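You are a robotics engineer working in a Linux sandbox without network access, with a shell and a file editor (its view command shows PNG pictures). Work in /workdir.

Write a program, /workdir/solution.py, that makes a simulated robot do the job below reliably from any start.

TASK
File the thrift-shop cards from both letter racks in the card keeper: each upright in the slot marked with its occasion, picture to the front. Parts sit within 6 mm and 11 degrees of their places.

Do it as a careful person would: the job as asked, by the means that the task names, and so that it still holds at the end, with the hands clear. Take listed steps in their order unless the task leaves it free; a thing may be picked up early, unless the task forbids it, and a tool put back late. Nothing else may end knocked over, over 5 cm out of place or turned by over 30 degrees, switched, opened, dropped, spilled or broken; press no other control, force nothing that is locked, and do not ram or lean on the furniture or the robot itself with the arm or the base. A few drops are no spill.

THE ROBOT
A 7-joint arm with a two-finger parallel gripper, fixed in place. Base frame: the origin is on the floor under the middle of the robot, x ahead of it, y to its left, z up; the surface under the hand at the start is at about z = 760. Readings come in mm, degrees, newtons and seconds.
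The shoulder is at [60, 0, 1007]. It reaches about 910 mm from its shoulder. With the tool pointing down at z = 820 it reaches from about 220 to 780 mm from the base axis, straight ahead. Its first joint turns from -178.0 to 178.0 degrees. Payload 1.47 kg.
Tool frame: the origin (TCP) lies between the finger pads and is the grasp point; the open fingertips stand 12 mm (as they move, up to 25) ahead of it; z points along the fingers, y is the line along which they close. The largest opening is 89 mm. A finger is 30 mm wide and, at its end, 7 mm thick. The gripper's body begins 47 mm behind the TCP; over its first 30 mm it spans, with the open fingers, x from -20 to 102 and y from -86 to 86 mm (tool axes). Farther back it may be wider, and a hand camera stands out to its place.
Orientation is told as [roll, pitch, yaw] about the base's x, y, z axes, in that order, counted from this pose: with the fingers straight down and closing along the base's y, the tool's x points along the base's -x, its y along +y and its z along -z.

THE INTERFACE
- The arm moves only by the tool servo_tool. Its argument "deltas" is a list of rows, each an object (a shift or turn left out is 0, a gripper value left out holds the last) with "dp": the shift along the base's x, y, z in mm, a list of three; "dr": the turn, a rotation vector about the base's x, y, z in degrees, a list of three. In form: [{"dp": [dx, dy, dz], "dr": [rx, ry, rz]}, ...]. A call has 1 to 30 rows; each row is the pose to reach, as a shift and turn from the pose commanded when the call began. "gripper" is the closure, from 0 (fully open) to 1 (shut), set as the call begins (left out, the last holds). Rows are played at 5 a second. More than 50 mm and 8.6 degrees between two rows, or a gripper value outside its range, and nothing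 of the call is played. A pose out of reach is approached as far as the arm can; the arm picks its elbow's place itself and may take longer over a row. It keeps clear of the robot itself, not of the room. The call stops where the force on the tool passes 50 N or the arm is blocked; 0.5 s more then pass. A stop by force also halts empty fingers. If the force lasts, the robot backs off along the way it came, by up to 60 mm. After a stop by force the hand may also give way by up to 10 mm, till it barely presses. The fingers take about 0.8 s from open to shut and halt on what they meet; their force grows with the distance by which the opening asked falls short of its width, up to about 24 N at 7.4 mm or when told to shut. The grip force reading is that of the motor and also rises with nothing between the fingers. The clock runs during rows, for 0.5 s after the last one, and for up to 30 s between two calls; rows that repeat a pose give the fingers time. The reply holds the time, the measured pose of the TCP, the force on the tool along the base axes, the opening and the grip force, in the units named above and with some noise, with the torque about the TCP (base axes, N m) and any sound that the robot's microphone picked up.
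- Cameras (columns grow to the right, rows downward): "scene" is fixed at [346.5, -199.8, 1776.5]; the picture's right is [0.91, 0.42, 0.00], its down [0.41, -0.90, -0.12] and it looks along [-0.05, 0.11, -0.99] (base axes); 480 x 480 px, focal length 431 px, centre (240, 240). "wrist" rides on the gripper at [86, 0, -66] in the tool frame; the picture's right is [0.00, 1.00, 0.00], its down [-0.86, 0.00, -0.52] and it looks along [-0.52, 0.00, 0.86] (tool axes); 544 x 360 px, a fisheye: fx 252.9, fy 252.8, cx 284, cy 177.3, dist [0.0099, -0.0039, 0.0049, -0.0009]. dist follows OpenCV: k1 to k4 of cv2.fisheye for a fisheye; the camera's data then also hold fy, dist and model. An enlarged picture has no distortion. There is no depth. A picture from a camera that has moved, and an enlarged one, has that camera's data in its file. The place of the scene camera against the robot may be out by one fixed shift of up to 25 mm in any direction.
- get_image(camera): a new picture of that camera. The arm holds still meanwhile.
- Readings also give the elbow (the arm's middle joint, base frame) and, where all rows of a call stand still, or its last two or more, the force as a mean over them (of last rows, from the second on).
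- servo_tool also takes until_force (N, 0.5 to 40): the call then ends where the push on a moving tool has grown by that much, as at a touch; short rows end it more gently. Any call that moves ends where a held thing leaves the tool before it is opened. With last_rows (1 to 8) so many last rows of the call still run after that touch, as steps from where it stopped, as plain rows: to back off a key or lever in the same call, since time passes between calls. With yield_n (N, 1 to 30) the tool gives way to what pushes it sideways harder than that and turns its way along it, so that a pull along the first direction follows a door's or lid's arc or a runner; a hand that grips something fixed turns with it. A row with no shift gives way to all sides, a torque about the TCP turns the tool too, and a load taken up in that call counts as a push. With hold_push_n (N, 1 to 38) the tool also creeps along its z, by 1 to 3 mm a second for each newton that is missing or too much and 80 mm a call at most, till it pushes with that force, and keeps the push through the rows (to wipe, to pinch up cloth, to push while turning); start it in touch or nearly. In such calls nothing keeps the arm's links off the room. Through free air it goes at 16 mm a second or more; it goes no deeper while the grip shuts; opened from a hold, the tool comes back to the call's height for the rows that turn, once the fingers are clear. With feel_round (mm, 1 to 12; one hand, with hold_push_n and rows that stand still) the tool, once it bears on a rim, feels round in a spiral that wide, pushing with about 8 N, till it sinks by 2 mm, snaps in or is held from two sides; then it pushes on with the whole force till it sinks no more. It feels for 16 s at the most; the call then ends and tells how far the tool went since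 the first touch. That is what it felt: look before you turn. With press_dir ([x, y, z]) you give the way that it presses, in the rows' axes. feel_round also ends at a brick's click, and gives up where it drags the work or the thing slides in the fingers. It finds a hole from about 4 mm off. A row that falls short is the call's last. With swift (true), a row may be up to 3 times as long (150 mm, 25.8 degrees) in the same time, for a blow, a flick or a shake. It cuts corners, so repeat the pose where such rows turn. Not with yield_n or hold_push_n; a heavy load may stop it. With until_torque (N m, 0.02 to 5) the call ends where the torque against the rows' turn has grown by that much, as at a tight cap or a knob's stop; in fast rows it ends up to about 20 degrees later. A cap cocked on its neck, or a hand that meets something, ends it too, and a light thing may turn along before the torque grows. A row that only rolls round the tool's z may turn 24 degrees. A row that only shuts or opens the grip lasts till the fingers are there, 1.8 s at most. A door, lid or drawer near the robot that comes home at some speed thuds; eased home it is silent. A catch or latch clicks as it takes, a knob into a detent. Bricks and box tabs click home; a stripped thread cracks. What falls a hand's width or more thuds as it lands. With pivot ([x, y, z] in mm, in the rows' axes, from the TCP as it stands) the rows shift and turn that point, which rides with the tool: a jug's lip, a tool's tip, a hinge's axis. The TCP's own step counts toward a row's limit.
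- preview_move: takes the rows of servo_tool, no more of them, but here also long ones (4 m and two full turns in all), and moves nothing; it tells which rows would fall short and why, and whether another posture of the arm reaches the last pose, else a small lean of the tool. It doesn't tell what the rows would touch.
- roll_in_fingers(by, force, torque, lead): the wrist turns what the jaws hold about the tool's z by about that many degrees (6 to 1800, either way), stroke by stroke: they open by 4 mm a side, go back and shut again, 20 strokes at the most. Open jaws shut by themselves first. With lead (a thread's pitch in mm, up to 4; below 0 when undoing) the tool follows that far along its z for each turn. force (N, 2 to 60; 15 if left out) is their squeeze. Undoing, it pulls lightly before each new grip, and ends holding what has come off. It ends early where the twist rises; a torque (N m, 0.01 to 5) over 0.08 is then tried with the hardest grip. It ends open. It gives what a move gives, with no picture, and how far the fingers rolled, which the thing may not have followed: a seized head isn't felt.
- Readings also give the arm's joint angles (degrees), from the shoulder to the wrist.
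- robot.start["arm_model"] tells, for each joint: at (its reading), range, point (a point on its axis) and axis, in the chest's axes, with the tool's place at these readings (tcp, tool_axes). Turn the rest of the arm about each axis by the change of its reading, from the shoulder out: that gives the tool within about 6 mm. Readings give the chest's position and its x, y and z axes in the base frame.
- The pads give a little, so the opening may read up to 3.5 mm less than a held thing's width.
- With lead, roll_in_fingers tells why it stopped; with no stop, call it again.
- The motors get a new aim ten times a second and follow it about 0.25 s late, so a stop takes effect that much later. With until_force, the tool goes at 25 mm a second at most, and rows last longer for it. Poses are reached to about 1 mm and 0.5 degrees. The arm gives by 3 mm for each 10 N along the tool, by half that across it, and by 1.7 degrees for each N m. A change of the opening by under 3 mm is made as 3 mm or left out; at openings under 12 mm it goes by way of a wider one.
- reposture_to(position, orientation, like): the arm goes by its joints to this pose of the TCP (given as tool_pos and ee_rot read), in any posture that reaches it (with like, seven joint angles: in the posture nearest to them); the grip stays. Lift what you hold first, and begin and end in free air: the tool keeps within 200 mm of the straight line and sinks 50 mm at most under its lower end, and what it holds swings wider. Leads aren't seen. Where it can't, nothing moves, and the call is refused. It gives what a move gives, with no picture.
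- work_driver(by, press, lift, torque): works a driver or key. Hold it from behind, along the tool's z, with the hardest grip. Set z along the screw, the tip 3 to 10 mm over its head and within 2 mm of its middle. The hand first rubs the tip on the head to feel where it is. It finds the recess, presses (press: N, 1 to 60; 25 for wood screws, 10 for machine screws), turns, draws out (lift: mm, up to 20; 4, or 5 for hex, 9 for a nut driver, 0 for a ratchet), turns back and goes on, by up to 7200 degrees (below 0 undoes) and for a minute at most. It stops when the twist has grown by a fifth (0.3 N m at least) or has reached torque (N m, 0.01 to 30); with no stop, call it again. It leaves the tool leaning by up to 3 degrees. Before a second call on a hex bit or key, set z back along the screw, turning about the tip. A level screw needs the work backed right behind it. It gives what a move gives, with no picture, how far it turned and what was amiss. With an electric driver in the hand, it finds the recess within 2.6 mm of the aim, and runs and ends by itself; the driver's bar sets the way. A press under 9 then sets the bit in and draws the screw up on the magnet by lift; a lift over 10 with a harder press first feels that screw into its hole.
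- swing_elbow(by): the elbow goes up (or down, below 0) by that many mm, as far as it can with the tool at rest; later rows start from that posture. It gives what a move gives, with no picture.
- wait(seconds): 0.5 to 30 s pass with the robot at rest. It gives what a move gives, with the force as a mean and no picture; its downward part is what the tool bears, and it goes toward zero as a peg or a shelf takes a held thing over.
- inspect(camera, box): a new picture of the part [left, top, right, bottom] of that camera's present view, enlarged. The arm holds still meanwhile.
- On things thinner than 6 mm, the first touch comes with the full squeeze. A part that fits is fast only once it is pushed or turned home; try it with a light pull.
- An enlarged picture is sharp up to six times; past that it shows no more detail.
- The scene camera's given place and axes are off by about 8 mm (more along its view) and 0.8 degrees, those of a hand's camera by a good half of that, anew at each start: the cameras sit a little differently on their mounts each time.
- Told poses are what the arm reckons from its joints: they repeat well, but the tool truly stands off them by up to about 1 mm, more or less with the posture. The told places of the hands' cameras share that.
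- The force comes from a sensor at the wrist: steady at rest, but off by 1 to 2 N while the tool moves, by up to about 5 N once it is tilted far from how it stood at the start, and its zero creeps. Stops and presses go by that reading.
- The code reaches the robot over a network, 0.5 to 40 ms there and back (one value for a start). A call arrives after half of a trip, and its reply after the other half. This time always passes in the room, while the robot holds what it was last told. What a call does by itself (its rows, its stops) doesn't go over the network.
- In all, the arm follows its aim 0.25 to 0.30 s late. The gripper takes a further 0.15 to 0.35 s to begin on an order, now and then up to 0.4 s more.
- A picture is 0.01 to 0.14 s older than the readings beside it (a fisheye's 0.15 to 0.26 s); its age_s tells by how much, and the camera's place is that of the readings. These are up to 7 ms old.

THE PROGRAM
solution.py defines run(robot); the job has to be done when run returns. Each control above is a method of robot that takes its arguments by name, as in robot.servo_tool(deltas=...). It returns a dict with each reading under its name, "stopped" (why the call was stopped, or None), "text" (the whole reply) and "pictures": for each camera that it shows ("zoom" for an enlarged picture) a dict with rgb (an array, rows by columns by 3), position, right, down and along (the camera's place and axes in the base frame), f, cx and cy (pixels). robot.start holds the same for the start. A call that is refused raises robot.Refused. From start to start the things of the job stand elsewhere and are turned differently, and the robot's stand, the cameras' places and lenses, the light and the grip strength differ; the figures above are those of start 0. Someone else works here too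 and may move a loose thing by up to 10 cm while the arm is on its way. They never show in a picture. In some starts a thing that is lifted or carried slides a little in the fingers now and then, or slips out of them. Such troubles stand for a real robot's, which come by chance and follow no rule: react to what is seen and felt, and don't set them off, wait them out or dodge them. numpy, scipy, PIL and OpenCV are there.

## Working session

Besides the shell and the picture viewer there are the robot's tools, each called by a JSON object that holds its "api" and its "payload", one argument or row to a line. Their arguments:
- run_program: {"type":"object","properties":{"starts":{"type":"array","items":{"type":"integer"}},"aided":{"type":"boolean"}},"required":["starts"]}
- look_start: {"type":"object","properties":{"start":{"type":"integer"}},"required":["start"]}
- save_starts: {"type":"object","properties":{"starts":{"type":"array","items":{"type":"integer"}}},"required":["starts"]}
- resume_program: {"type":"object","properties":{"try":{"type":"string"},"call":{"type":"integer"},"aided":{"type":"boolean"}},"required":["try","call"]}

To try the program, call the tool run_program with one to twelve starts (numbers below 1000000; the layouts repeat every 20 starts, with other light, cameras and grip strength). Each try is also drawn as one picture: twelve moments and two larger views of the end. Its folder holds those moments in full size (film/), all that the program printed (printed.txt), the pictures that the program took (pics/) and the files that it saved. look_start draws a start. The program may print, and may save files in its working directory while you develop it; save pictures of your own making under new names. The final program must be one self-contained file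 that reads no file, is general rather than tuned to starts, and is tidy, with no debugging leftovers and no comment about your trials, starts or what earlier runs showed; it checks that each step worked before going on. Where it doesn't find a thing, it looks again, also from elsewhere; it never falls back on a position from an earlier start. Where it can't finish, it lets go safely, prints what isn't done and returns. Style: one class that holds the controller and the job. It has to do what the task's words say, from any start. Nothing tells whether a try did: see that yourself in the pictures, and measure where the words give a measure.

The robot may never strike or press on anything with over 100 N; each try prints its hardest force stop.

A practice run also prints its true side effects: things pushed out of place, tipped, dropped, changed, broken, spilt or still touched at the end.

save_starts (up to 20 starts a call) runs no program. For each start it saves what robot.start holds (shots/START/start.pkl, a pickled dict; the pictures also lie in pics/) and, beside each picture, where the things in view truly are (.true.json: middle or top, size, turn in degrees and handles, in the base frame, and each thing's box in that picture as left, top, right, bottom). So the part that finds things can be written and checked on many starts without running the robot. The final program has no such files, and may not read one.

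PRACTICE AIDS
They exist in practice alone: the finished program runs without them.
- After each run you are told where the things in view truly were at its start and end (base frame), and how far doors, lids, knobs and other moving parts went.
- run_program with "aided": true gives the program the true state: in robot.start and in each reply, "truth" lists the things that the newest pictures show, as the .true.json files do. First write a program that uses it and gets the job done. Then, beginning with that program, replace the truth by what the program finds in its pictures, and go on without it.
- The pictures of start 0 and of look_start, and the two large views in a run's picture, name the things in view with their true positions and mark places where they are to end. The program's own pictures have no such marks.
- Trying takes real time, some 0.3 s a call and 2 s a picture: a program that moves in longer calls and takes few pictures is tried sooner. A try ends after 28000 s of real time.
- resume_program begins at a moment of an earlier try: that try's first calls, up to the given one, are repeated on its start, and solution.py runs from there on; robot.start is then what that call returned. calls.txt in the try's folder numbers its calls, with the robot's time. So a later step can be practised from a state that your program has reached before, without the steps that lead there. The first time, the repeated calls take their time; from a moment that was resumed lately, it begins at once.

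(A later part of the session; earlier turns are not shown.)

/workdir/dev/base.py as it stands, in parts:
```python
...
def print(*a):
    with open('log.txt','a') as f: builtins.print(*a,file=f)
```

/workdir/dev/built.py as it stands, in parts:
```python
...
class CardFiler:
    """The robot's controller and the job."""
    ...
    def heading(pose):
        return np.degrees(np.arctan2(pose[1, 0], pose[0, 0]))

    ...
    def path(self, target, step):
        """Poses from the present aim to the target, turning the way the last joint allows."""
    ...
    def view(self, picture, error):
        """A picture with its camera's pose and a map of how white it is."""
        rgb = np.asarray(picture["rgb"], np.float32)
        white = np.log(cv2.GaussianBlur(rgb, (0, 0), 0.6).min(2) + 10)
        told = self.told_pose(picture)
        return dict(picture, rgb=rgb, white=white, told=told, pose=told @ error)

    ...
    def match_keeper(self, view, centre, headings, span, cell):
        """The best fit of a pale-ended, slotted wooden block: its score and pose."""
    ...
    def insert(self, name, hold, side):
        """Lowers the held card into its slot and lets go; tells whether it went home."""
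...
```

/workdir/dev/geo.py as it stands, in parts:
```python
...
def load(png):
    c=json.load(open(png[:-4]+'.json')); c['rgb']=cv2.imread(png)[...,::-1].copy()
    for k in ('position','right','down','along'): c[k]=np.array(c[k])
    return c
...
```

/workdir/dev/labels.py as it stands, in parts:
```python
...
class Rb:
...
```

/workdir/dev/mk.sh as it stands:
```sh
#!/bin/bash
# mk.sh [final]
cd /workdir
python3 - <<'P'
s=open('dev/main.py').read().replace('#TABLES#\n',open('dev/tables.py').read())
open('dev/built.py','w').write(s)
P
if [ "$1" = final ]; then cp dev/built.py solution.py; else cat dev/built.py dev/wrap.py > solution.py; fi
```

```bash
cd /workdir; sed -n 1,420p dev/main.py
```

```text
"""Files the greeting cards from the letter racks in the card keeper.

The wrist camera is first calibrated on the red arrows of the keeper's labels.
Cards are found by their white edges and named by their faces. Each is pinched
at the top, drawn straight out of its rack and lowered into its slot.

Poses are 4 x 4 matrices in mm. The axes of a card, a slot or the keeper point
to the back, to the left and up; a card's origin is the middle of its foot.
"""
import cv2
import numpy as np
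from scipy.optimize import least_squares, linear_sum_assignment
from scipy.spatial.transform import Rotation

CARD_WIDTH, CARD_HEIGHT = 89.0, 127.0
RACK_TOPS = 132.0 + 6.0 * np.arange(6)   # top edges of racked cards, over the table
RACK_DEPTH = 22.0                        # how deep a card stands in a rack's slot

TABLE_Z = 760.0
KEEPER_HEIGHT = 33.5                     # the labels over the table
KEEPER_DEPTH = 25.5                      # the labels over a slot's floor
SLOTS = np.array([[30.0 * row - 75, 52.5 * side, -KEEPER_DEPTH] for side in (1, -1) for row in range(6)])
ARROWS = np.array([[back, np.sign(left) * 106.3, 0] for back, left, _ in SLOTS])
OUTLINE = np.array([[back, left, 0] for back in (-93, 93) for left in (-158, 158)], float)

FULL_OPENING, PICK_OPENING, RELEASE_OPENING = 89.0, 18.0, 13.0
FINGER_SIDE, FINGER_TIP = 15.0, 22.5     # tool x of a finger's side, tool z of its end
GRIP_DEPTH = 5.0                         # the TCP under a card's top edge
GRIPS = ((0, 0), (22, 0), (22, 8), (22, 15), (25, 20))   # mm off the middle, degrees of slant
DRAW = 40.0                              # the straight pull that frees a card
REACH = 632.0                            # shoulder to wrist, with a margin
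TOOL_DOWN = np.diag([-1.0, 1.0, -1.0])

#TABLES#


class CardFiler:
    """The robot's controller and the job."""

    def __init__(self, robot):
        self.robot = robot
        self.reading = robot.start
        self.aim = self.tool()
        self.shoulder = np.add(robot.start["chest position"], robot.start["arm_model"]["point"][1])
        self.lens = robot.start["pictures"]["wrist"]
        self.mount = np.linalg.inv(self.tool()) @ self.told_pose(self.lens)
        self.mount_error = np.eye(4)
        self.keeper = None
        self.slot_of = {}
        self.filed = set()

    # ---------------------------------------------------------------- geometry

    @staticmethod
    def pose(position=(0, 0, 0), turn=(0, 0, 0)):
        """A pose from a position and a rotation vector in degrees."""
        matrix = np.eye(4)
        matrix[:3, :3] = Rotation.from_rotvec(turn, degrees=True).as_matrix()
        matrix[:3, 3] = position
        return matrix

    @staticmethod
    def apply(pose, points):
        return np.asarray(points, float) @ pose[:3, :3].T + pose[:3, 3]

    @staticmethod
    def heading(pose):
        return np.degrees(np.arctan2(pose[1, 0], pose[0, 0]))

    def raised(self, pose, by):
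        return self.pose((0, 0, by)) @ pose

    def turned(self, pose, pivot, turn):
        return self.pose(pivot, turn) @ self.pose(-np.asarray(pivot)) @ pose

    def bearing(self, pose):
        """The direction from the shoulder to a pose, in degrees."""
        x, y, _ = pose[:3, 3] - self.shoulder
        return np.degrees(np.arctan2(y, x))

    def stretch(self, tool):
        """How far the wrist is from the shoulder at this pose of the tool."""
        flange = self.apply(tool, (0, 0, -247)) - self.shoulder
        along = flange @ tool[:3, 2]
        return np.hypot(along, np.sqrt(max(flange @ flange - along ** 2, 0)) - 76)

    def within_reach(self, tool, pivot):
        """The pose, leant toward the robot about the pivot as far as the reach needs."""
        x, y, _ = pivot - self.shoulder
        axis = np.array([y, -x, 0]) / np.hypot(x, y)
        for lean in range(60):
            leant = self.turned(tool, pivot, axis * lean)
            if self.stretch(leant) <= REACH:
                break
        return leant

    def grip_pose(self, side, offset=0, slant=0):
        """The tool in a card's axes, with the camera on its left (1) or right (-1)."""
        upright = self.pose((0, side * offset, CARD_HEIGHT - GRIP_DEPTH), (-side * slant, 0, 0))
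        upright[:3, :3] = upright[:3, :3] @ [[0, side, 0], [side, 0, 0], [0, 0, -1]]
        return upright

    def table_z(self):
        return self.keeper[2, 3] - KEEPER_HEIGHT

    # ------------------------------------------------------------------ motion

    def tool(self):
        matrix = self.pose(self.reading["tool_pos"])
        matrix[:3, :3] = Rotation.from_euler("xyz", self.reading["ee_rot"], degrees=True).as_matrix() @ TOOL_DOWN
        return matrix

    def path(self, target, step):
        """Poses from the present aim to the target, turning the way the last joint allows."""
        start = self.aim
        spin = (self.heading(target) - self.heading(start) + 180) % 360 - 180
        swing = (self.bearing(target) - self.bearing(start) + 180) % 360 - 180
        joint = self.reading["joint angles"][6] + swing - spin
        if abs(joint) > 180:
            spin += 360 * np.sign(joint)
        rest = start[:3, :3].T @ self.pose(turn=(0, 0, -spin))[:3, :3] @ target[:3, :3]
        rest = Rotation.from_matrix(rest).as_rotvec(degrees=True)
        shift = target[:3, 3] - start[:3, 3]
        count = int(np.ceil(max(np.linalg.norm(shift) / step, (abs(spin) + np.linalg.norm(rest)) / 8, 1)))
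        poses = []
        for share in np.arange(1, count + 1) / count:
            pose = self.pose(turn=(0, 0, spin * share)) @ start @ self.pose(turn=rest * share)
            pose[:3, 3] = start[:3, 3] + shift * share
            poses.append(pose)
        return poses

    def play(self, poses, **options):
        """Plays poses as rows; tells whether nothing stopped them."""
        for first in range(0, len(poses), 22):
            chunk = poses[first:first + 22]
            rows = [{"dp": (pose[:3, 3] - self.aim[:3, 3]).tolist(),
                     "dr": Rotation.from_matrix(pose[:3, :3] @ self.aim[:3, :3].T).as_rotvec(degrees=True).tolist()}
                    for pose in chunk]
            self.reading = self.robot.servo_tool(deltas=rows, **options)
            if self.reading["stopped"] or np.linalg.norm(self.tool()[:3, 3] - chunk[-1][:3, 3]) > 6:
                self.aim = self.tool()
                return False
            self.aim = chunk[-1]
        return True

    def move(self, target, step=40, **options):
        """Goes straight to a pose and comes to rest; tells whether it got there."""
        return self.play(self.path(target, step) + [target] * 2, **options)

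    def travel(self, target, **options):
        """Takes the empty hand to a pose, passing over the cards."""
        clear = TABLE_Z + RACK_TOPS[-1] + 60
        if self.aim[2, 3] < clear and np.linalg.norm(target[:2, 3] - self.aim[:2, 3]) > 15:
            above = self.raised(self.aim, clear - self.aim[2, 3])
            self.move(self.within_reach(above, self.apply(above, (0, 0, FINGER_TIP))))
            if target[2, 3] < clear:
                above = self.raised(target, clear - target[2, 3])
                self.move(self.within_reach(above, self.apply(above, (0, 0, FINGER_TIP))), **options)
        return self.move(target, **options)

    def set_opening(self, opening):
        self.play([self.aim] * 4, gripper=1 - opening / FULL_OPENING)

    def holding(self):
        return 0.25 < self.reading["opening"] < 3

    # ----------------------------------------------------------------- pictures

    @staticmethod
    def told_pose(picture):
        matrix = np.eye(4)
        axes = np.stack([picture["right"], picture["down"], picture["along"]], 1)
        matrix[:3, :3] = Rotation.from_matrix(axes).as_matrix()
        matrix[:3, 3] = picture["position"]
        return matrix

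    def view(self, picture, error):
        """A picture with its camera's pose and a map of how white it is."""
        rgb = np.asarray(picture["rgb"], np.float32)
        white = np.log(cv2.GaussianBlur(rgb, (0, 0), 0.6).min(2) + 10)
        told = self.told_pose(picture)
        return dict(picture, rgb=rgb, white=white, told=told, pose=told @ error)

    @staticmethod
    def project(view, points):
        local = (np.asarray(points, float) - view["pose"][:3, 3]) @ view["pose"][:3, :3]
        x, y, z = np.moveaxis(local, -1, 0)
        if view.get("model") == "fisheye":
            radius = np.maximum(np.hypot(x, y), 1e-9)
            angle = np.arctan2(radius, z)
            scale = angle * np.polyval([*view["dist"][::-1], 1], angle ** 2) / radius
        else:
            scale = 1 / np.maximum(z, 1e-3)
        return np.stack([view["cx"] + view["f"] * x * scale, view["cy"] + view.get("fy", view["f"]) * y * scale], -1)

    @staticmethod
    def sample(image, pixels):
        """The image at rows of pixel places; its border lasts outward."""
        pixels = np.clip(pixels, -9, 9999).astype(np.float32) - 0.5
        return cv2.remap(image, pixels[..., 0], pixels[..., 1], cv2.INTER_LINEAR, borderMode=cv2.BORDER_REPLICATE)

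    def flatten(self, view, frame, rows, columns, channel="rgb"):
        """The plane z = 0 of a frame as seen in a view: rows along its x, columns along its y."""
        grid = np.stack(np.broadcast_arrays(rows[:, None], columns[None, :], 0), -1)
        return self.sample(view[channel], self.project(view, self.apply(frame, grid)))

    def look(self, points, margin=12):
        """An enlarged wrist picture of these points."""
        pixels = self.project(dict(self.lens, pose=self.tool() @ self.mount @ self.mount_error), points)
        size = np.array(self.lens["rgb"].shape[1::-1])
        low = np.clip(pixels.min(0) - margin, 0, size - 40)
        high = np.clip(pixels.max(0) + margin, low + 40, size)
        reply = self.robot.inspect(camera="wrist", box=[int(edge) for edge in (*low, *high)])
        return self.view(reply["pictures"]["zoom"], self.mount_error)

    def overlook(self, frame, yaw, height, tilt=0):
        """A tool pose from which the camera has a frame's origin in clear view."""
        tool = self.pose((0, 0, height), (0, 0, yaw))
        tool[:3, :3] = tool[:3, :3] @ TOOL_DOWN
        tool = tool @ self.pose((0.27 * (height + 66) - 86, 0, 0))
        tool = frame @ self.turned(tool, np.zeros(3), tool[:3, 1] * tilt)
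        return self.within_reach(tool, frame[:3, 3])

    # ------------------------------------------------------------------- keeper

    def match_keeper(self, view, centre, headings, span, cell):
        """The best fit of a pale-ended, slotted wooden block: its score and pose."""
        back, left = np.meshgrid(np.arange(-90, 91, cell), np.arange(-156, 157, cell), indexing="ij")
        wood = (abs(left) < 103).astype(np.float32)
        slot = wood * np.exp(-(((back + 90) % 30 - 15) / 3.5) ** 2) * (abs(left) > 5)
        light = (1 - 0.3 * wood - 0.4 * slot).astype(np.float32)
        axis = np.arange(-span, span + 1, cell, dtype=float)
        best = (-1, None)
        for heading in headings:
            frame = self.pose(centre, (0, 0, heading))
            flat = self.flatten(view, frame, axis, axis)
            total = flat.sum(2) + 30
            score = (cv2.matchTemplate(total, light, cv2.TM_CCOEFF_NORMED)
                     + cv2.matchTemplate((flat[..., 0] - flat[..., 2]) / total, wood, cv2.TM_CCOEFF_NORMED)) / 2
            _, top, _, (column, row) = cv2.minMaxLoc(score)
            if top > best[0]:
                best = (top, frame @ self.pose((axis[row] + 90, axis[column] + 156, 0)))
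        return best

    def find_arrows(self, view, keeper, which):
        """Those of the labels' red arrows that show near their places: indices and pixels."""
        axis = np.arange(-11, 11.1, 0.25)
        found, pixels = [], []
        for index in which:
            frame = keeper @ self.pose(ARROWS[index])
            patch = self.flatten(view, frame, axis, axis)
            paper = patch[patch[..., 2] >= np.percentile(patch[..., 2], 75)].mean(0)
            red = (patch / (paper + 1)) @ np.float32([1, -2, 1])
            _, peak, _, (column, row) = cv2.minMaxLoc(cv2.GaussianBlur(red, (0, 0), 4))
            near = np.hypot(axis[:, None] - axis[row], axis[None, :] - axis[column]) < 5
            weight = np.clip(red - 0.4 * peak, 0, None) * near
            if peak > 0.15 and 8 < np.count_nonzero(weight) / 16 < 45 and max(abs(axis[[row, column]])) < 8.5:
                middle = np.array([weight.sum(1) @ axis, weight.sum(0) @ axis, 0]) / weight.sum()
                found.append(index)
                pixels.append(self.project(view, self.apply(frame, middle)))
        return found, np.reshape(pixels, (-1, 2))

    def sight_keeper(self, guess, yaw, height, tilt=0, shift=0):
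        """Looks at the keeper from above: the view, the keeper's seeming pose and its arrows."""
        self.travel(self.overlook(guess @ self.pose((shift, 0, 0)), yaw, height, tilt))
        view = self.look(self.apply(guess, OUTLINE), margin=25)
        _, seen = self.match_keeper(view, guess[:3, 3], self.heading(guess) + np.arange(-6, 6.1, 1.5), 220, 2)
        return (view, seen, *self.find_arrows(view, seen, range(len(ARROWS))))

    def keeper_guesses(self):
        """Likely poses of the keeper, from the fixed camera and from ever new places of the hand."""
        pictures = self.robot.start["pictures"]
        for bearing in (None, 0, 45, -45, 90):
            if bearing is not None:
                spot = self.pose(turn=(0, 0, bearing)) @ self.pose((450, 0, TABLE_Z))
                self.travel(self.overlook(spot, 180, 360))
                pictures = {name: self.robot.get_image(camera=name)["pictures"][name] for name in pictures}
            matches = [self.match_keeper(self.view(picture, np.eye(4)), (400, 100, TABLE_Z + KEEPER_HEIGHT),
                                         np.arange(-90, 90, 4.5), 750, 3) for picture in pictures.values()]
            for score, pose in sorted(matches, key=lambda match: -match[0]):
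                if score > 0.45:
                    facing = np.cos(np.radians(self.heading(pose) - self.bearing(pose))) > 0
                    yield pose if facing else pose @ self.pose(turn=(0, 0, 180))

    def calibrate(self, guess, sights):
        """Fits the keeper's pose and the camera's true mount to the arrows; tells whether they fit."""
        def poses(values):
            return self.pose(values[:3], values[3:6]), guess @ self.pose(values[6:9], (0, 0, values[9]))

        def misfit(values):
            error, keeper = poses(values)
            return np.concatenate([(self.project(dict(view, pose=view["told"] @ error),
                                                 self.apply(keeper, ARROWS[found])) - pixels).ravel()
                                   for view, _, found, pixels in sights])

        fit = least_squares(misfit, np.zeros(10), loss="soft_l1", f_scale=0.5)
        if np.median(abs(fit.fun)) > 1:
            return False
        self.mount_error, self.keeper = poses(fit.x)
        return True

    def label_print(self, view, index):
        """How much ink lies along a label's word, from its first letter to its last."""
        back, left, _ = ARROWS[index]
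        frame = self.keeper @ self.pose((back, np.sign(left) * 131.5, 0), (0, 0, 180))
        view = dict(view, pose=view["told"] @ self.mount_error)
        grey = self.flatten(view, frame, np.arange(-9, 9, 0.25), np.arange(-22.5, 22.5, 0.25))[..., 1]
        paper = np.maximum(cv2.blur(cv2.dilate(grey, np.ones((25, 25))), (25, 25)), 1)
        ink = np.clip(0.85 - grey / paper, 0, None)
        rows = np.nonzero(ink.mean(1) >= 0.25 * ink.mean(1).max())[0]
        word = cv2.resize(ink[rows[0]:rows[-1] + 1], (LABEL_SIZE[1], LABEL_SIZE[0]), interpolation=cv2.INTER_AREA)
        return word / max(word.max(), 1e-6)

    @staticmethod
    def decode(digits, shape):
        return np.array([int(digit, 16) for digit in digits], float).reshape(shape) / 15

    @staticmethod
    def likeness(one, other):
        one, other = one - one.mean(), other - other.mean()
        return (one * other).sum() / (np.linalg.norm(one) * np.linalg.norm(other) + 1e-9)

    def read_labels(self, views):
        """Gives each occasion the slot whose label names it; tells whether all could be read."""
        names = list(LABELS)
        prints = [[self.label_print(view, index) for view in views] for index in range(len(SLOTS))]
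        scores = np.array([[max(self.likeness(seen, self.decode(LABELS[name], LABEL_SIZE)) for seen in label)
                            for label in prints] for name in names])
        rows, slots = linear_sum_assignment(-scores)
        self.slot_of = {names[row]: slot for row, slot in zip(rows, slots)}
        return scores[rows, slots].min() > 0.4

    def find_keeper(self):
        """Finds the keeper, calibrates the camera on it and reads its labels."""
        self.set_opening(FULL_OPENING)
        for guess in self.keeper_guesses():
            turn = 1 if self.reading["joint angles"][6] > 0 else -1
            sights = []
            for yaw, height, tilt, shift in ((90, 220, 0, -70), (90, 220, 0, 60), (180, 230, 0, 0),
                                             (270, 220, 0, -70), (270, 220, 0, 60), (270, 220, 20, 0)):
                sight = self.sight_keeper(guess, turn * yaw, height, tilt, shift)
                if len(sight[2]) >= 6:
                    sights.append(sight)
                    guess = sight[1]
                elif not sights:
                    break
            if len(sights) >= 4 and self.calibrate(guess, sights) and self.read_labels([s[0] for s in sights]):
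                return True
        return False

    def check_keeper(self, side):
        """Updates the keeper's pose from the arrows on one side; tells whether they were there."""
        which = np.nonzero(ARROWS[:, 1] * side > 0)[0]
        view = self.look(self.apply(self.keeper, ARROWS[which]), margin=20)
        found, pixels = self.find_arrows(view, self.keeper, which)
        if len(found) < 5:
            return False

        def shifted(values):
            return self.keeper @ self.pose((values[0], values[1], 0), (0, 0, values[2]))

        fit = least_squares(lambda values: (self.project(view, self.apply(shifted(values), ARROWS[found]))
                                            - pixels).ravel(), np.zeros(3), loss="soft_l1")
        self.keeper = shifted(fit.x)
        return True

    # -------------------------------------------------------------------- cards

    @staticmethod
    def soften(contrast):
        return contrast / (abs(contrast) + 0.15)

    def edge_profile(self, view, starts, ends, count):
        """How much like a card's white edge each line is along its length, from -1 to 1."""
        points = starts[:, None] + np.linspace(0, 1, count)[:, None] * (ends - starts)[:, None]
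        pixels = self.project(view, points)
        along = pixels[:, -1] - pixels[:, 0]
        across = along[:, ::-1] * (1, -1) / (np.linalg.norm(along, axis=1, keepdims=True) + 1e-9)
        width = np.maximum(1.2 * view["f"] / np.linalg.norm(points - view["pose"][:3, 3], axis=-1), 2)
        middle, one, other = (self.sample(view["white"], pixels + sign * width[..., None] * across[:, None])
                              for sign in (0, 1, -1))
        return (self.soften(middle - one) + self.soften(middle - other)) / 2

    def top_edges(self, views, place):
        """Top edges of standing cards that all views agree on, as poses of their middles."""
        axis = np.arange(-190, 191, dtype=float)
        corners = np.float32([[0, 0], [len(axis) - 1, 0], [0, len(axis) - 1]])
        square = np.array([[-190, -190, 0], [-190, 190, 0], [190, -190, 0]], float)
        peaks = []
        for top in RACK_TOPS:
            level = self.pose((*place[:2, 3], self.table_z() + top), (0, 0, self.heading(place)))
            flats = [self.flatten(view, level, axis, axis, "white") for view in views]
            for angle in np.arange(-44, 45, 2.0):
                turn = self.pose(turn=(0, 0, angle))
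                warp = cv2.getAffineTransform(np.float32(self.apply(turn, square)[:, 1::-1] + 190), corners)
                scores = []
                for flat in flats:
                    image = cv2.blur(cv2.warpAffine(flat, warp, flat.shape, borderMode=cv2.BORDER_REPLICATE), (5, 1))
                    ridge = self.soften(image - np.maximum(np.roll(image, 2, 0), np.roll(image, -2, 0)))
                    ridge = cv2.dilate(np.maximum(ridge, 0), np.ones((2, 1)))
                    scores.append(cv2.blur(ridge, (89, 1)))
                score = np.min(scores, 0)
                for row, column in np.argwhere((score > 0.2) & (score == cv2.dilate(score, np.ones((15, 45))))):
                    peaks.append((score[row, column] + np.mean([each[row, column] for each in scores]),
                                  level @ turn @ self.pose((axis[row] - 0.5, axis[column], 0))))
        edges = []
        for score, edge in sorted(peaks, key=lambda peak: -peak[0]):
            gaps = [abs(self.apply(np.linalg.inv(other), edge[:3, 3])) for other in edges]
            in_keeper = np.all(abs(self.apply(np.linalg.inv(self.keeper), edge[:3, 3])[:2]) < (110, 130))
            if not in_keeper and not any(gap[0] < 20 and gap[1] < 90 for gap in gaps):
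                edges.append(edge)
                self.note("edge", score, edge)
        return edges

    def survey(self, place, side):
        """The top edges of the cards that stand about a place, front ones first."""
        level = self.pose((*place[:2, 3], self.table_z() + RACK_TOPS.mean()), (0, 0, self.heading(place)))
        first = self.overlook(self.turned(level, level[:3, 3], level[:3, 1] * 4), -90 * side, 220)
        second = self.turned(first, level[:3, 3], level[:3, 1] * -20)
        views = []
```

```bash
cd /workdir; sed -n 420,900p dev/main.py
```

```text
        views = []
        for tool in (first, second):
            self.travel(tool, gripper=0.0)
            views.append(self.look(self.apply(level, [(-150, 0, 0), (150, 0, 0), (0, -130, 0), (0, 130, 0)])))
        return sorted(self.top_edges(views, level), key=lambda edge: edge[2, 3])

    def fit_card(self, views, top, side, play):
        """Fits a card's top edge and its near side edge: the card's pose and each view's scores."""
        def lines(values):
            back, left, up, yaw, lean = values.T
            yaw, lean = np.radians(yaw), np.radians(lean)
            middle = np.stack([back, left, up], 1)
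            half = np.stack([-np.sin(yaw), np.cos(yaw), 0 * yaw], 1) * side * CARD_WIDTH / 2
            down = -np.stack([np.sin(lean) * np.cos(yaw), np.sin(lean) * np.sin(yaw), np.cos(lean)], 1)
            ends = (middle - 0.9 * half, middle + 0.9 * half, middle + half + 2 * down, middle + half + 85 * down)
            return [self.apply(top, end) for end in ends]

        def scores(values):
            a, b, c, d = lines(values)
            return np.array([[self.edge_profile(view, a, b, 40).mean(1), self.edge_profile(view, c, d, 40).mean(1)]
                             for view in views])

        rise = 4 if len(views) > 1 else 0
        best = np.zeros(5)
        for weights, spans, steps in (((1, 0), (play, 0, rise, 4, 0), (0.4, 1, 1, 0.5, 1)),
                                      ((0, 1), (0, 14, 0, 0, 8), (1, 0.5, 1, 1, 0.4)),
                                      ((1, 0.5), (0.6, 0, rise / 4, 0.6, 0), (0.1, 1, 0.25, 0.15, 1)),
                                      ((0, 1), (0, 1.5, 0, 0, 0.8), (1, 0.15, 1, 1, 0.1))):
            axes = [np.arange(-span, span + step / 2, step) for span, step in zip(spans, steps)]
            values = best + np.stack(np.meshgrid(*axes), -1).reshape(-1, 5)
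            best = values[np.argmax(np.dot(weights, scores(values).sum(0)))]
        card = (top @ self.pose(best[:3], (0, 0, best[3])) @ self.pose(turn=(0, best[4], 0))
                @ self.pose((0, 0, -CARD_HEIGHT)))
        self.note("fit", best, scores(best[None])[..., 0])
        return card, scores(best[None])[..., 0]

    def top_of(self, card):
        return self.pose(self.apply(card, (0, 0, CARD_HEIGHT)), (0, 0, self.heading(card)))

    def corners(self, card):
        return self.apply(card, [(0, side * CARD_WIDTH / 2, up) for side in (1, -1) for up in (RACK_DEPTH, CARD_HEIGHT)])

    def face_print(self, view, card):
        """A small picture of the upper part of a card's face."""
        frame = card @ self.pose((-0.5, 0, CARD_HEIGHT), (0, 90, 0))
        return self.flatten(view, frame, np.arange(0, 100, 0.5), np.arange(44, -44, -0.5))

    def name_card(self, view, card):
        return None

    def measure_hold(self, hold):
        """The tool's pose on the held card as the camera shows it, or None if it shows no card."""
        side = np.sign(hold[1, 0])
        tool = self.tool()
        card = tool @ np.linalg.inv(hold)
        foot, shoulder = (self.apply(card, (0, side * CARD_WIDTH / 2, up)) for up in (0, CARD_HEIGHT))
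        beyond = foot + side * 22 * card[:3, 1]
        fingers = self.apply(tool, [(FINGER_SIDE, 0, FINGER_TIP - 3), (FINGER_SIDE, 0, -16)])
        view = self.look([beyond, *fingers])

        # The top edge shows as a white line that ends where it passes between the black fingers.
        shifts = np.arange(-1.5, 1.6, 0.1)[:, None] * tool[:3, 1]
        profile = self.edge_profile(view, fingers[0] + shifts, fingers[1] + shifts, 140)
        length = np.cumsum(profile[np.argmax(profile.sum(1))] - 0.3)
        pinch = fingers[0] + (fingers[1] - fingers[0]) * (np.argmax(length) + 0.5) / 139

        # The side edge is a white line that ends at the card's foot.
        start = foot - side * 22 * card[:3, 1]
        ahead, behind = (grid.reshape(-1, 1) * card[:3, 0] for grid in np.meshgrid(*[np.arange(-3, 3.1, 0.15)] * 2))
        profile = self.edge_profile(view, start + behind, beyond + ahead, 177)
        run = np.cumsum(profile - 0.25, axis=1)
        line, end = np.unravel_index(np.argmax(run), run.shape)
        share = (end + 0.5) / 176
        tip = (start + behind[line]) * (1 - share) + (beyond + ahead[line]) * share
        self.note("holdscore", length.max(), run.max(), end)
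        if length.max() < 2 or run.max() < 3 or end > 170:
            return None

        def moved(values):
            slide, twist, skew = values
            grip = hold[:3, 3]
            return self.pose((0, 0, slide)) @ self.turned(hold, grip, (twist, skew, 0))

        def misfit(values):
            card = tool @ np.linalg.inv(moved(values))
            corner = self.apply(card, (0, side * CARD_WIDTH / 2, 0))
            return [*(self.project(view, corner) - self.project(view, tip)),
                    self.apply(np.linalg.inv(card), pinch)[2] - CARD_HEIGHT]

        fit = least_squares(misfit, np.zeros(3))
        self.note("hold", fit.x)
        return moved(fit.x)

    def note(self, *items):
        pass

    # ---------------------------------------------------------------------- job

    def slot(self, name):
        return self.keeper @ self.pose(SLOTS[self.slot_of[name]])

    def examine(self, top, side):
        """Looks closely at a standing card: its pose, its occasion and the view, or None."""
        tool = top @ self.pose((-70, -side * 25, 95 + GRIP_DEPTH - CARD_HEIGHT)) @ self.grip_pose(side)
        self.travel(self.within_reach(tool, top[:3, 3]), gripper=0.0)
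        view = self.look(self.corners(top @ self.pose((-8, 0, -CARD_HEIGHT))), margin=22)
        card, scores = self.fit_card([view], top, side, 8)
        name = self.name_card(view, card) if scores.min() > 0.15 else None
        return name and (card, name, view)

    def choose_grip(self, seat, name, side):
        """The plainest grip with which the arm reaches both the card's seat and its slot."""
        for offset, slant in GRIPS:
            hold = self.grip_pose(side, offset, slant)
            poses = (seat @ self.pose((12, 0, DRAW)) @ hold, self.raised(self.slot(name), 45) @ hold)
            if max(map(self.stretch, poses)) <= REACH + 6:
                return hold
        return None

    def seat_of(self, card):
        """Where a leaning card would stand upright in the middle of its rack's slot."""
        middle = self.apply(card, (0, 0, RACK_DEPTH / 2))
        return self.pose(middle - (0, 0, RACK_DEPTH / 2), (0, 0, self.heading(card)))

    def pick(self, card, view, hold, side):
        """Pinches a card, stands it upright and draws it out; tells whether it is in the hand."""
        def astride(card):
            return self.pose(self.apply(card, (0, 0, CARD_HEIGHT - 14)), (0, 0, self.heading(card))) \
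                @ self.pose((0, 0, 14 - CARD_HEIGHT)) @ hold

        top = self.top_of(card)
        hover = self.within_reach(self.raised(astride(card), 60), top[:3, 3])
        self.move(hover, gripper=1 - PICK_OPENING / FULL_OPENING)
        card, scores = self.fit_card([view, self.look(self.corners(card))], top, side, 2)
        if scores[:, 0].min() < 0.15:
            return False
        grasp = self.seat_of(card) @ hold
        self.note("card", card)
        if not (self.move(self.raised(astride(card), DRAW)) and self.move(astride(card), 5, until_force=3)
                and self.move(grasp, 4)):
            return False
        unloaded = self.reading["ft_force"][2]
        self.set_opening(0)
        if not (self.holding() and self.move(self.raised(grasp, DRAW), 5, until_force=3)):
            return False
        return self.holding() and unloaded - self.reading["ft_force"][2] < 2

    def carry(self, card, hold, **options):
        """Takes the held card's foot to a pose; tells whether it got there, still held."""
        return self.move(self.within_reach(card @ hold, card[:3, 3]), **options) and self.holding()

    def at_height(self, pose, over_table):
        return self.raised(pose, self.table_z() + over_table - pose[2, 3])

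    def insert(self, name, hold, side):
        """Lowers the held card into its slot and lets go; tells whether it went home."""
        high = RACK_TOPS[-1] + 18
        if not self.carry(self.at_height(self.aim @ np.linalg.inv(hold), high), hold):
            return False
        row = SLOTS[self.slot_of[name], 0]
        if not self.carry(self.at_height(self.keeper @ self.pose((row, side * 52.5, 0)), high), hold):
            return False
        self.check_keeper(side)
        self.note("keeper", self.keeper)
        for nudge in (0, 0, 2, -2, 4, -4):
            slot = self.slot(name) @ self.pose((0, nudge, 0))
            if not self.carry(self.raised(slot, CARD_HEIGHT + 20), hold):
                return False
            seen = self.measure_hold(hold)
            hold = hold if seen is None else seen
            self.carry(self.raised(slot, CARD_HEIGHT + 20), hold)
            if (self.carry(self.raised(slot, 80), hold, step=5, until_force=3)
                    and self.carry(self.raised(slot, KEEPER_DEPTH + 10), hold, step=5, until_force=3)
                    and self.move(self.raised(slot, 6) @ hold, 2, until_force=2.5)):
                self.move(self.raised(slot, -4) @ hold, 1, until_force=2)
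            if not self.holding():
                return False
            depth = (np.linalg.inv(slot) @ self.tool() @ np.linalg.inv(hold))[2, 3]
            self.note("depth", depth)
            if depth < 14:
                self.release(slot, hold, depth)
                return True
            self.move(self.raised(self.aim, 15))
        return False

    def release(self, slot, hold, depth):
        self.move(slot @ self.pose((self.bias(), 0, depth + 0.5)) @ hold, 2)
        self.set_opening(RELEASE_OPENING)
        self.move(self.raised(self.aim, DRAW), 8)

    def bias(self):
        return 1.5

    def stands_filed(self, name, side):
        """Tells whether a card's top edge shows over its slot."""
        top = self.top_of(self.slot(name))
        tool = top @ self.pose((0, -side * 25, 90 + GRIP_DEPTH - CARD_HEIGHT)) @ self.grip_pose(side)
        self.move(self.within_reach(tool, top[:3, 3]))
        view = self.look(self.corners(self.slot(name)), margin=35)
        _, scores = self.fit_card([view], top, side, 14)
        return scores[0, 0] > 0.15

    def file_card(self, top, side):
        """Files the card with this top edge; tells whether it stands in its slot."""
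        seen = self.examine(top, side)
        if not seen:
            return False
        card, name, view = seen
        hold = self.choose_grip(self.seat_of(card), name, side)
        if hold is None:
            print(f"The {name} card is out of reach.")
            return False
        if self.pick(card, view, hold, side) and self.insert(name, hold, side):
            if self.stands_filed(name, side):
                self.filed.add(name)
                return True
            return False
        self.set_opening(PICK_OPENING)
        self.move(self.within_reach(self.raised(self.aim, 60), self.aim[:3, 3]))
        return False

    def run(self):
        if not self.find_keeper():
            print("Not done: the card keeper was not found.")
            return
        places = [self.keeper @ self.pose((-40, side * 280, 0)) for side in (1, -1)]
        for place in sorted(places, key=lambda place: np.hypot(*(place[:2, 3] - self.shoulder[:2]))):
            side = 1 if self.bearing(place) < self.heading(self.keeper) else -1
            for _ in range(3):
                if all(self.file_card(top, side) for top in self.survey(place, side)):
                    break
        self.travel(self.overlook(self.keeper, -90 * side, 280))


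def run(robot):
    CardFiler(robot).run()
```

```bash
cd /workdir; cat dev/wrap.py dev/labels.py dev/show.py dev/tables.py
```

```text
# ---- development logging ----
import builtins, pickle, traceback
np.set_printoptions(precision=2, suppress=True, linewidth=250)
def log(*a):
    with open('log.txt','a') as f: builtins.print(*a,file=f)
class Dev(CardFiler):
    def __init__(s,r):
        CardFiler.__init__(s,r); s.pics=[]; s.T={}; s.up(r.start); s.cur=None
    def up(s,r):
        for t in r.get('truth',[]): s.T[t['name']]=t
    def note(s,*a):
        log('   ',*[ (np.r_[x[:3,3],s.heading(x)] if getattr(x,'shape',0)==(4,4) else (x.ravel() if hasattr(x,'ravel') else x)) for x in a])
    def look(s,points,margin=12):
        import sys
        tag=sys._getframe(1).f_code.co_name
        real=s.robot; got=[]
        class P:
            def inspect(_,**k): got.append(real.inspect(**k)); return got[-1]
        s.robot=P()
        try: v=CardFiler.look(s,points,margin)
        finally: s.robot=real
        r=got[0]; s.up(r)
        s.pics.append((f'{tag} {s.cur}',dict(pictures=dict(r['pictures']),truth=r.get('truth'),err=s.mount_error,tool=s.tool(),keeper=s.keeper,points=np.array(points),args={k:x for k,x in sys._getframe(1).f_locals.items() if k in('top','side','hold','card','level','guess','name')})))
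        return v
    def play(s,poses,**o):
        ok=CardFiler.play(s,poses,**o); r=s.reading
        e=np.linalg.inv(poses[-1])@s.tool()
        with open('moves.txt','a') as f: builtins.print(r['time'],len(poses),o,r['tool_pos'],r['ee_rot'],'err',e[:3,3],Rotation.from_matrix(e[:3,:3]).as_rotvec(degrees=True),r['ft_force'],r['opening'],r['joint angles'],round(s.stretch(poses[-1])),r['stopped'],file=f)
        if not ok and not('as much as was asked' in str(r['stopped']) and o.get('until_force')==2): log('  STOP',r['time'],r['tool_pos'],o,str(r['stopped'])[:90])
        return ok
    def calibrate(s,g,si):
        ok=CardFiler.calibrate(s,g,si)
        log('calib',ok,[len(x[2]) for x in si],s.mount_error[:3,3],Rotation.from_matrix(s.mount_error[:3,:3]).as_rotvec(degrees=True),s.T.get('card keeper',{}).get('centre')); 
        if ok: s.note('keeper',s.keeper)
        return ok
    def name_card(s,view,card):
        n=CardFiler.name_card(s,view,card)
        if s.T:
            c=s.apply(card,(0,0,63.5)); t=min((t for k,t in s.T.items() if k.startswith('small')),key=lambda t:np.linalg.norm(c-t['centre']))
            tn=t['name'][6:-5]; log('card',tn,n,'err',(c-t['centre'])@card[:3,:3],round(s.heading(card)-t['yaw']-90,1)); n=n or tn
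        else: log('card',n)
        s.cur=n; s.pics[-1][1]['card']=card; s.pics[-1][1]['name']=n
        return n
    def measure_hold(s,hold):
        h=CardFiler.measure_hold(s,hold)
        t=s.T.get(f'small {s.cur} card')
        if t and h is not None:
            c=s.tool()@np.linalg.inv(h); log('    holderr',(s.apply(c,(0,0,63.5))-t['centre'])@c[:3,:3],t['tilt'],round(float(np.degrees(np.arccos(min(1,c[2,2])))),1))
        return h
    def stands_filed(s,name,side):
        ok=CardFiler.stands_filed(s,name,side); t=s.T.get(f'small {name} card')
        if t:
            K=s.T['card keeper']; k=s.pose(K['centre'],(0,0,K['yaw']+90))
            log('  FILED',name,ok,s.apply(np.linalg.inv(k),t['centre'])[:2]-SLOTS[s.slot_of[name],:2],t['tilt'],t['foot_top_z'],'bias',getattr(s,'b',None))
        else: log('  FILED',name,ok)
        return ok
    def bias(s):
        s.b=[0,1,1.5,2,2.5,-1.5][len(s.filed)%6]; return s.b
def run(robot):
    d=Dev(robot)
    try: d.run()
    except Exception: log(traceback.format_exc()); raise
    finally: pickle.dump(d.pics,open('log.pkl','wb')); log('done',len(d.filed))
import sys,pickle,glob; sys.path.insert(0,'dev')
from built import *
np.set_printoptions(precision=2,suppress=True,linewidth=200)
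NAMES=['christmas','birthday','thank-you','get-well','wedding','new baby','easter','halloween','valentine','good luck','new home','other']
class Rb:
    def __init__(s,n): s.start=pickle.load(open(f'shots/{n}/start.pkl','rb'))
if __name__=='__main__':
  P=[]
  for run in sorted(glob.glob('runs/00[45]_*')):
    f=CardFiler(Rb(run.split('start')[1])); L=pickle.load(open(run+'/log.pkl','rb'))
    V=[r for t,r in L if t.startswith('calz')]
    K=[t for r in V for t in r['truth'] if t['name']=='card keeper'][0]
    g=f.pose((*K['centre'][:2],793.5),(0,0,K['yaw']+90)); S=[]
    for r in V:
        v=f.view(r['pictures']['zoom'],np.eye(4)); sc,seen=f.match_keeper(v,g[:3,3],f.heading(g)+np.arange(-6,6.1,1.5),220,2)
        S.append((v,seen,*f.find_arrows(v,seen,range(12))))
    print(run,f.calibrate(g,S),[len(s[2]) for s in S],f.keeper[:3,3]-g[:3,3],f.mount_error[:3,3])
    P+=[[f.label_print(s[0],i) for i in range(12)] for s in S]
  P=np.array(P); M=np.median(P,0); M/=M.max((1,2),keepdims=True)
  C=np.array([[[f.likeness(p[i],M[j]) for j in range(12)] for i in range(12)] for p in P])
  own=np.einsum('pii->pi',C); oth=(C-2*np.eye(12)).max(2)
  print(np.median(own,0),np.percentile(own,20,axis=0),np.median(oth,0),sep='\n')
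  pickle.dump(dict(zip(NAMES,M)),open('dev/labels.pkl','wb'))
  cv2.imwrite('pics/m.png',cv2.resize(np.vstack([np.hstack([np.pad(x,1) for x in p]) for p in [M,*P[:12]]])*255,None,fx=4,fy=6,interpolation=0))
import sys,pickle,cv2,numpy as np,re
# show.py run cols scale regex [max]
run,cols,sc,rx=sys.argv[1],int(sys.argv[2]),float(sys.argv[3]),sys.argv[4]
L=pickle.load(open(run+'/log.pkl','rb'))
ims=[]
for t,r in L:
    if re.search(rx,t):
        for c in r['pictures'].values():
            i=cv2.resize(c['rgb'][...,::-1],None,fx=sc,fy=sc,interpolation=cv2.INTER_AREA).copy(); cv2.putText(i,t,(5,15),0,0.5,(0,255,0),1); ims.append(i)
if len(sys.argv)>5: ims=ims[:int(sys.argv[5])]
W=max(i.shape[1] for i in ims);rows=[]
for k in range(0,len(ims),cols):
    g=ims[k:k+cols]; H=max(i.shape[0] for i in g)
    r=np.zeros((H,W*cols,3),np.uint8)
    for j,i in enumerate(g): r[:i.shape[0],j*W:j*W+i.shape[1]]=i
    rows.append(r)
cv2.imwrite('pics/m.png',np.vstack(rows))
LABEL_SIZE = (3, 30)
LABELS = {}
```

```bash
cd /workdir; cat > dev/mktables.py <<'P'
import pickle,os,numpy as np,textwrap
def hexs(a): return ''.join('%x'%int(round(v*15)) for v in np.clip(a,0,1).ravel())
L=pickle.load(open('dev/labels.pkl','rb'))
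out='# The ink of each label\'s word, row by row, one hexadecimal digit a cell.\nLABEL_SIZE = (3, 30)\nLABELS = {\n'
for k,v in L.items(): out+=f'    "{k}": "{hexs(v)}",\n'
out+='}\n'
if os.path.exists('dev/faces.py'): out+=open('dev/faces.py').read()
open('dev/tables.py','w').write(out)
P
python3 dev/mktables.py; cat dev/tables.py; bash dev/mk.sh; python3 dev/labels.py
cat > dev/tguess.py <<'P'
import sys,pickle,json,time,glob; sys.path.insert(0,'dev')
from built import *
from labels import Rb
for n in range(20):
    f=CardFiler(Rb(n)); T=json.load(open(glob.glob(f'shots/{n}/pics/*scene.true.json')[0]))
    T=T if isinstance(T,list) else T.get('things',T)
    K=[t for t in T if t['name']=='card keeper'][0]
    t=time.time(); out=[]
    for nm,p in f.robot.start['pictures'].items():
        sc,po=f.match_keeper(f.view(p,np.eye(4)),(400,100,793.5),np.arange(-90,90,4.5),750,3)
        out.append((nm,round(sc,2),np.round(po[:2,3]-K['centre'][:2]),round((f.heading(po)-K['yaw'])%180-90)))
    print(n,out,round(time.time()-t,1))
P
python3 dev/tguess.py
```

```text
# The ink of each label's word, row by row, one hexadecimal digit a cell.
LABEL_SIZE = (3, 30)
LABELS = {
    "christmas": "0989463898a68a864d3c2781e359800b225dabbdb593951b1fad96fa2870088b56498385858a1918a7796b58b2",
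    "birthday": "0898474a8945e3a3496b7809a192900aaa685cac22d0c89b682c2bb26f20098777494832b0a34a6b7878771a00",
    "thank-you": "03b27172690b3656700647678480800190a6b2aa2caa6f6002d4827790a0018071758669295571009156838580",
    "get-well": "078774c427d30092c383d6294067000c3465d304b0007b9ab1f61a4068000787b5c413a0002e1971d629736b41",
    "wedding": "084a856b945d6b3f6b3b3d6479978004dccd2ca26b0e4e0c5d3dbc9d447000f46d0b935d6b3f6c2b3b1b7897d0",
    "new baby": "09654b5283c2700c6915d1888592910aac5d607b9b500d7c2ba59ab53f40082a4b513b1c100c695a5988850a00",
    "easter": "0994206d405947339a42d641a85a200bb412b4a11687206a02f630b98a2009942873853859506802d541a52b30",
    "halloween": "291a1e5560b059a487a77b3b64c4602e7c5da670c19567aecb6c2d64ff80181a86b7a3c66aa469685b3a647770",
    "valentine": "1a191c71b02b43c293d6487745a62008973bb2c02d42dbc0b2498bc7b71002f28695d53c4373c0a2387396a620",
    "good luck": "19656793968598406519094884a6503825a378a1c66560651b0a7611ef10196967939685983058396848849370",
    "new home": "1d395b373c4800b184a6b3e18988201ebe5d23cbc800d7d5e1b7f7cb99101a3d4b30d2b400b184b6a59a688820",
    "other": "009748815e625b01d44d431c74a30000d305c01e306e45f45e420e88a100009748701d305b01d44d431c41b200",
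}
runs/004_start0 True [12, 12, 12, 12] [-0.25 -0.63 -0.06] [3.03 1.09 3.31]
runs/005_start1 True [12, 12, 12, 6] [-0.38  0.88 -0.48] [-3.8   4.54 -9.37]
runs/005_start2 True [12, 12, 12, 12] [ 0.87 -0.75  0.11] [3.58 0.34 1.64]
runs/005_start3 True [12, 12, 12, 12] [-0.56  1.04 -0.14] [-1.48  0.25 -4.2 ]
runs/005_start4 True [12, 12, 12, 12] [0.64 0.4  0.6 ] [-1.32 -0.47 -0.54]
runs/005_start5 True [12, 12, 12, 12] [-0.94  1.32  1.44] [-2.29  5.72  3.6 ]
runs/005_start6 True [12, 12, 12, 12] [-0.83 -1.24  0.91] [-0.28  0.57  1.7 ]
runs/005_start7 True [12, 12, 12, 11] [-0.62 -0.78  0.66] [-3.54  1.97 -7.22]
runs/005_start8 True [12, 12, 12, 12] [-0.66 -1.34 -0.36] [ 0.68  2.64 -2.49]
[0.85 0.96 0.96 0.98 0.96 0.97 0.95 0.93 0.96 0.95 0.96 0.98]
[0.2  0.86 0.92 0.95 0.93 0.92 0.17 0.81 0.91 0.85 0.86 0.93]
[0.35 0.39 0.25 0.37 0.35 0.35 0.25 0.43 0.43 0.45 0.44 0.24]
0 [('scene', 0.81, array([ 1., 21.]), 0), ('wrist', 0.87, array([-5., -6.]), 0)] 3.2[ WARN:0@6.380] global loadsave.cpp:1063 imwrite_ Unsupported depth image for selected encoder is fallbacked to CV_8U.
Traceback (most recent call last):
  File "/workdir/dev/tguess.py", line 7, in <module>
    K=[t for t in T if t['name']=='card keeper'][0]
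      ~~~~~~~~~~~~~~~~~~~~~~~~~~~~~~~~~~~~~~~~~~^^^
IndexError: list index out of range
```

View /workdir/pics/m.png

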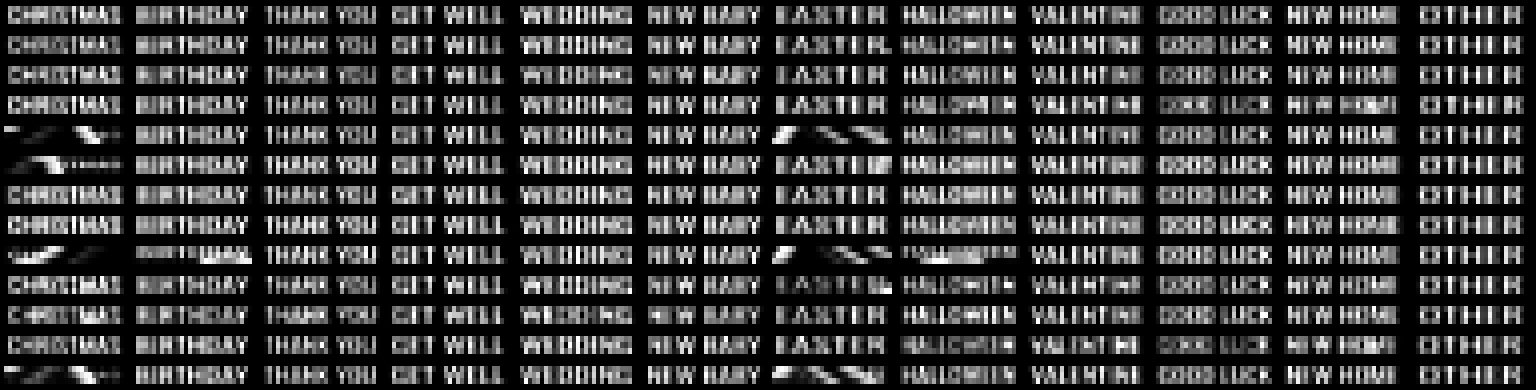

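```bash
cd /workdir; cat > dev/tguess.py <<'P'
import sys,pickle,json,time,glob; sys.path.insert(0,'dev')
from built import *
from labels import Rb
def truth(n):
    T={}
    for g in glob.glob(f'shots/{n}/pics/*.true.json'):
        J=json.load(open(g)); J=J if isinstance(J,list) else J.get('things',J)
        for t in J: T[t['name']]=t
    return T
if __name__=='__main__':
 for n in range(20):
    f=CardFiler(Rb(n)); K=truth(n).get('card keeper')
    t=time.time(); out=[]
    for nm,p in f.robot.start['pictures'].items():
        sc,po=f.match_keeper(f.view(p,np.eye(4)),(400,100,793.5),np.arange(-90,90,4.5),750,3)
        out.append((nm,round(sc,2),np.round(po[:2,3]-K['centre'][:2]),round((f.heading(po)-K['yaw'])%180-90)) if K else (nm,round(sc,2),po[:2,3].round()))
    print(n,out,round(time.time()-t,1))
P
python3 dev/tguess.py
```

```text
0 [('scene', 0.81, array([ 1., 21.]), 0), ('wrist', 0.87, array([-5., -6.]), 0)] 2.8
1 [('scene', 0.84, array([484., -47.])), ('wrist', 0.75, array([472., -44.]))] 2.9
2 [('scene', 0.86, array([445., 446.])), ('wrist', 0.68, array([-176.,  517.]))] 2.9
3 [('scene', 0.87, array([-2., -3.]), 0), ('wrist', 0.78, array([-2.,  3.]), 0)] 2.9
4 [('scene', 0.81, array([-23., -35.]), 0), ('wrist', 0.86, array([-2.,  1.]), 0)] 2.9
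5 [('scene', 0.67, array([-414., -302.]), -50), ('wrist', 0.86, array([-9.,  2.]), 0)] 3.1
6 [('scene', 0.69, array([-299., -151.]), 58), ('wrist', 0.87, array([-5.,  1.]), 0)] 3.4
7 [('scene', 0.85, array([-19.,  -2.]), 0), ('wrist', 0.8, array([-2., -2.]), 0)] 2.7
8 [('scene', 0.84, array([7., 3.]), 0), ('wrist', 0.74, array([ 1., -3.]), 0)] 2.7
9 [('scene', 0.66, array([-332.,  487.]), -90), ('wrist', 0.9, array([-2.,  4.]), 0)] 2.9
10 [('scene', 0.86, array([-6., 10.]), 0), ('wrist', 0.82, array([ 0., -5.]), 0)] 2.8
11 [('scene', 0.73, array([-7.,  4.]), 0), ('wrist', 0.84, array([-5., -2.]), 0)] 2.6
12 [('scene', 0.92, array([508., 374.])), ('wrist', 0.9, array([500., 382.]))] 2.8
13 [('scene', 0.89, array([411., 335.])), ('wrist', 0.92, array([402., 352.]))] 2.7
14 [('scene', 0.84, array([10.,  3.]), 0), ('wrist', 0.76, array([4., 3.]), 0)] 2.5
15 [('scene', 0.82, array([-3.,  6.]), 0), ('wrist', 0.81, array([-9.,  0.]), 0)] 2.4
16 [('scene', 0.9, array([442., 461.])), ('wrist', 0.92, array([434., 448.]))] 2.8
17 [('scene', 0.75, array([-3.,  5.]), 0), ('wrist', 0.81, array([-1., -5.]), 0)] 2.5
18 [('scene', 0.63, array([  40., -494.]), 90), ('wrist', 0.87, array([ 2., -6.]), 0)] 2.4
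19 [('scene', 0.84, array([-2., 18.]), 0), ('wrist', 0.87, array([-2., -7.]), 0)] 2.6
```

{"api": "run_program", "payload": {
  "starts": [0],
  "aided": true
}}

```text
start 0: the program ran to its end; ended at 386 s after 246 calls; force stops 0; side effects: none; picture: runs/007_start0/film.png
truly, at the start (base frame, mm): small halloween card middle [396.0, 145.0, 829.0], turned -98.0 degrees; small thank-you card middle [426.0, 141.0, 835.0], turned -98.0 degrees; small new home card middle [456.0, 137.0, 841.0], turned -98.0 degrees; small christmas card middle [485.0, 132.0, 847.0], turned -98.0 degrees; small new baby card middle [515.0, 128.0, 853.0], turned -98.0 degrees; small valentine card middle [545.0, 124.0, 859.0], turned -98.0 degrees; small wedding card middle [367.0, -406.0, 829.0], turned -81.0 degrees; small good luck card middle [397.0, -401.0, 835.0], turned -81.0 degrees; small birthday card middle [427.0, -397.0, 841.0], turned -81.0 degrees; small easter card middle [456.0, -392.0, 847.0], turned -81.0 degrees; small get-well card middle [486.0, -388.0, 853.0], turned -81.0 degrees; short letter rack middle [421.0, -397.0, 786.0], turned -81.0 degrees; card keeper middle [480.0, -140.0, 776.0], turned -90.0 degrees
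truly, at the end (base frame, mm): small halloween card middle [431.0, -193.0, 831.0], turned -90.0 degrees; small thank-you card middle [460.0, -87.0, 831.0], turned -90.0 degrees; small new home card middle [520.0, -192.0, 831.0], turned -90.0 degrees; small christmas card middle [406.0, -87.0, 831.0], turned -90.0 degrees; small new baby card middle [515.0, 128.0, 853.0], turned -98.0 degrees; small valentine card middle [545.0, 124.0, 859.0], turned -98.0 degrees; small wedding card middle [508.0, -34.0, 792.0], turned -164.0 degrees; small good luck card middle [493.0, -193.0, 831.0], turned -90.0 degrees; small birthday card middle [426.0, -397.0, 841.0], turned -81.0 degrees; small easter card middle [456.0, -392.0, 847.0], turned -81.0 degrees; small get-well card middle [486.0, -387.0, 853.0], turned -81.0 degrees; card keeper middle [480.0, -140.0, 776.0], turned -90.0 degrees; long letter rack middle [465.0, 135.0, 789.0], turned -98.0 degrees; short letter rack middle [421.0, -397.0, 786.0], turned -81.0 degrees; white coffee mug middle [772.0, 45.0, 820.0], turned -83.0 degrees; front leaf of the bethlehem card middle [762.0, -289.0, 772.0], turned to -0.0 degrees (shut 0.0, open 180.0)
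truly, parts that move: front leaf of the gold-bordered star card turns from 0 (shut) to 180 (open) degrees: -0 at the start, -0 to -0 on the way, -0 at the end; front leaf of the bethlehem card turns from 0 (shut) to 180 (open) degrees: -0 at the start, -0 to -0 on the way, -0 at the end; front leaf of the navy silent night card turns from 0 (shut) to 180 (open) degrees: -0 at the start, -0 to -0 on the way, -0 at the end; journal cover turns from 0 (shut) to 192 (open) degrees: -0 at the start, -0 to -0 on the way, -0 at the end; front leaf of the blue best-wishes card turns from 0 (shut) to 180 (open) degrees: -0 at the start, -0 to -0 on the way, -0 at the end
```

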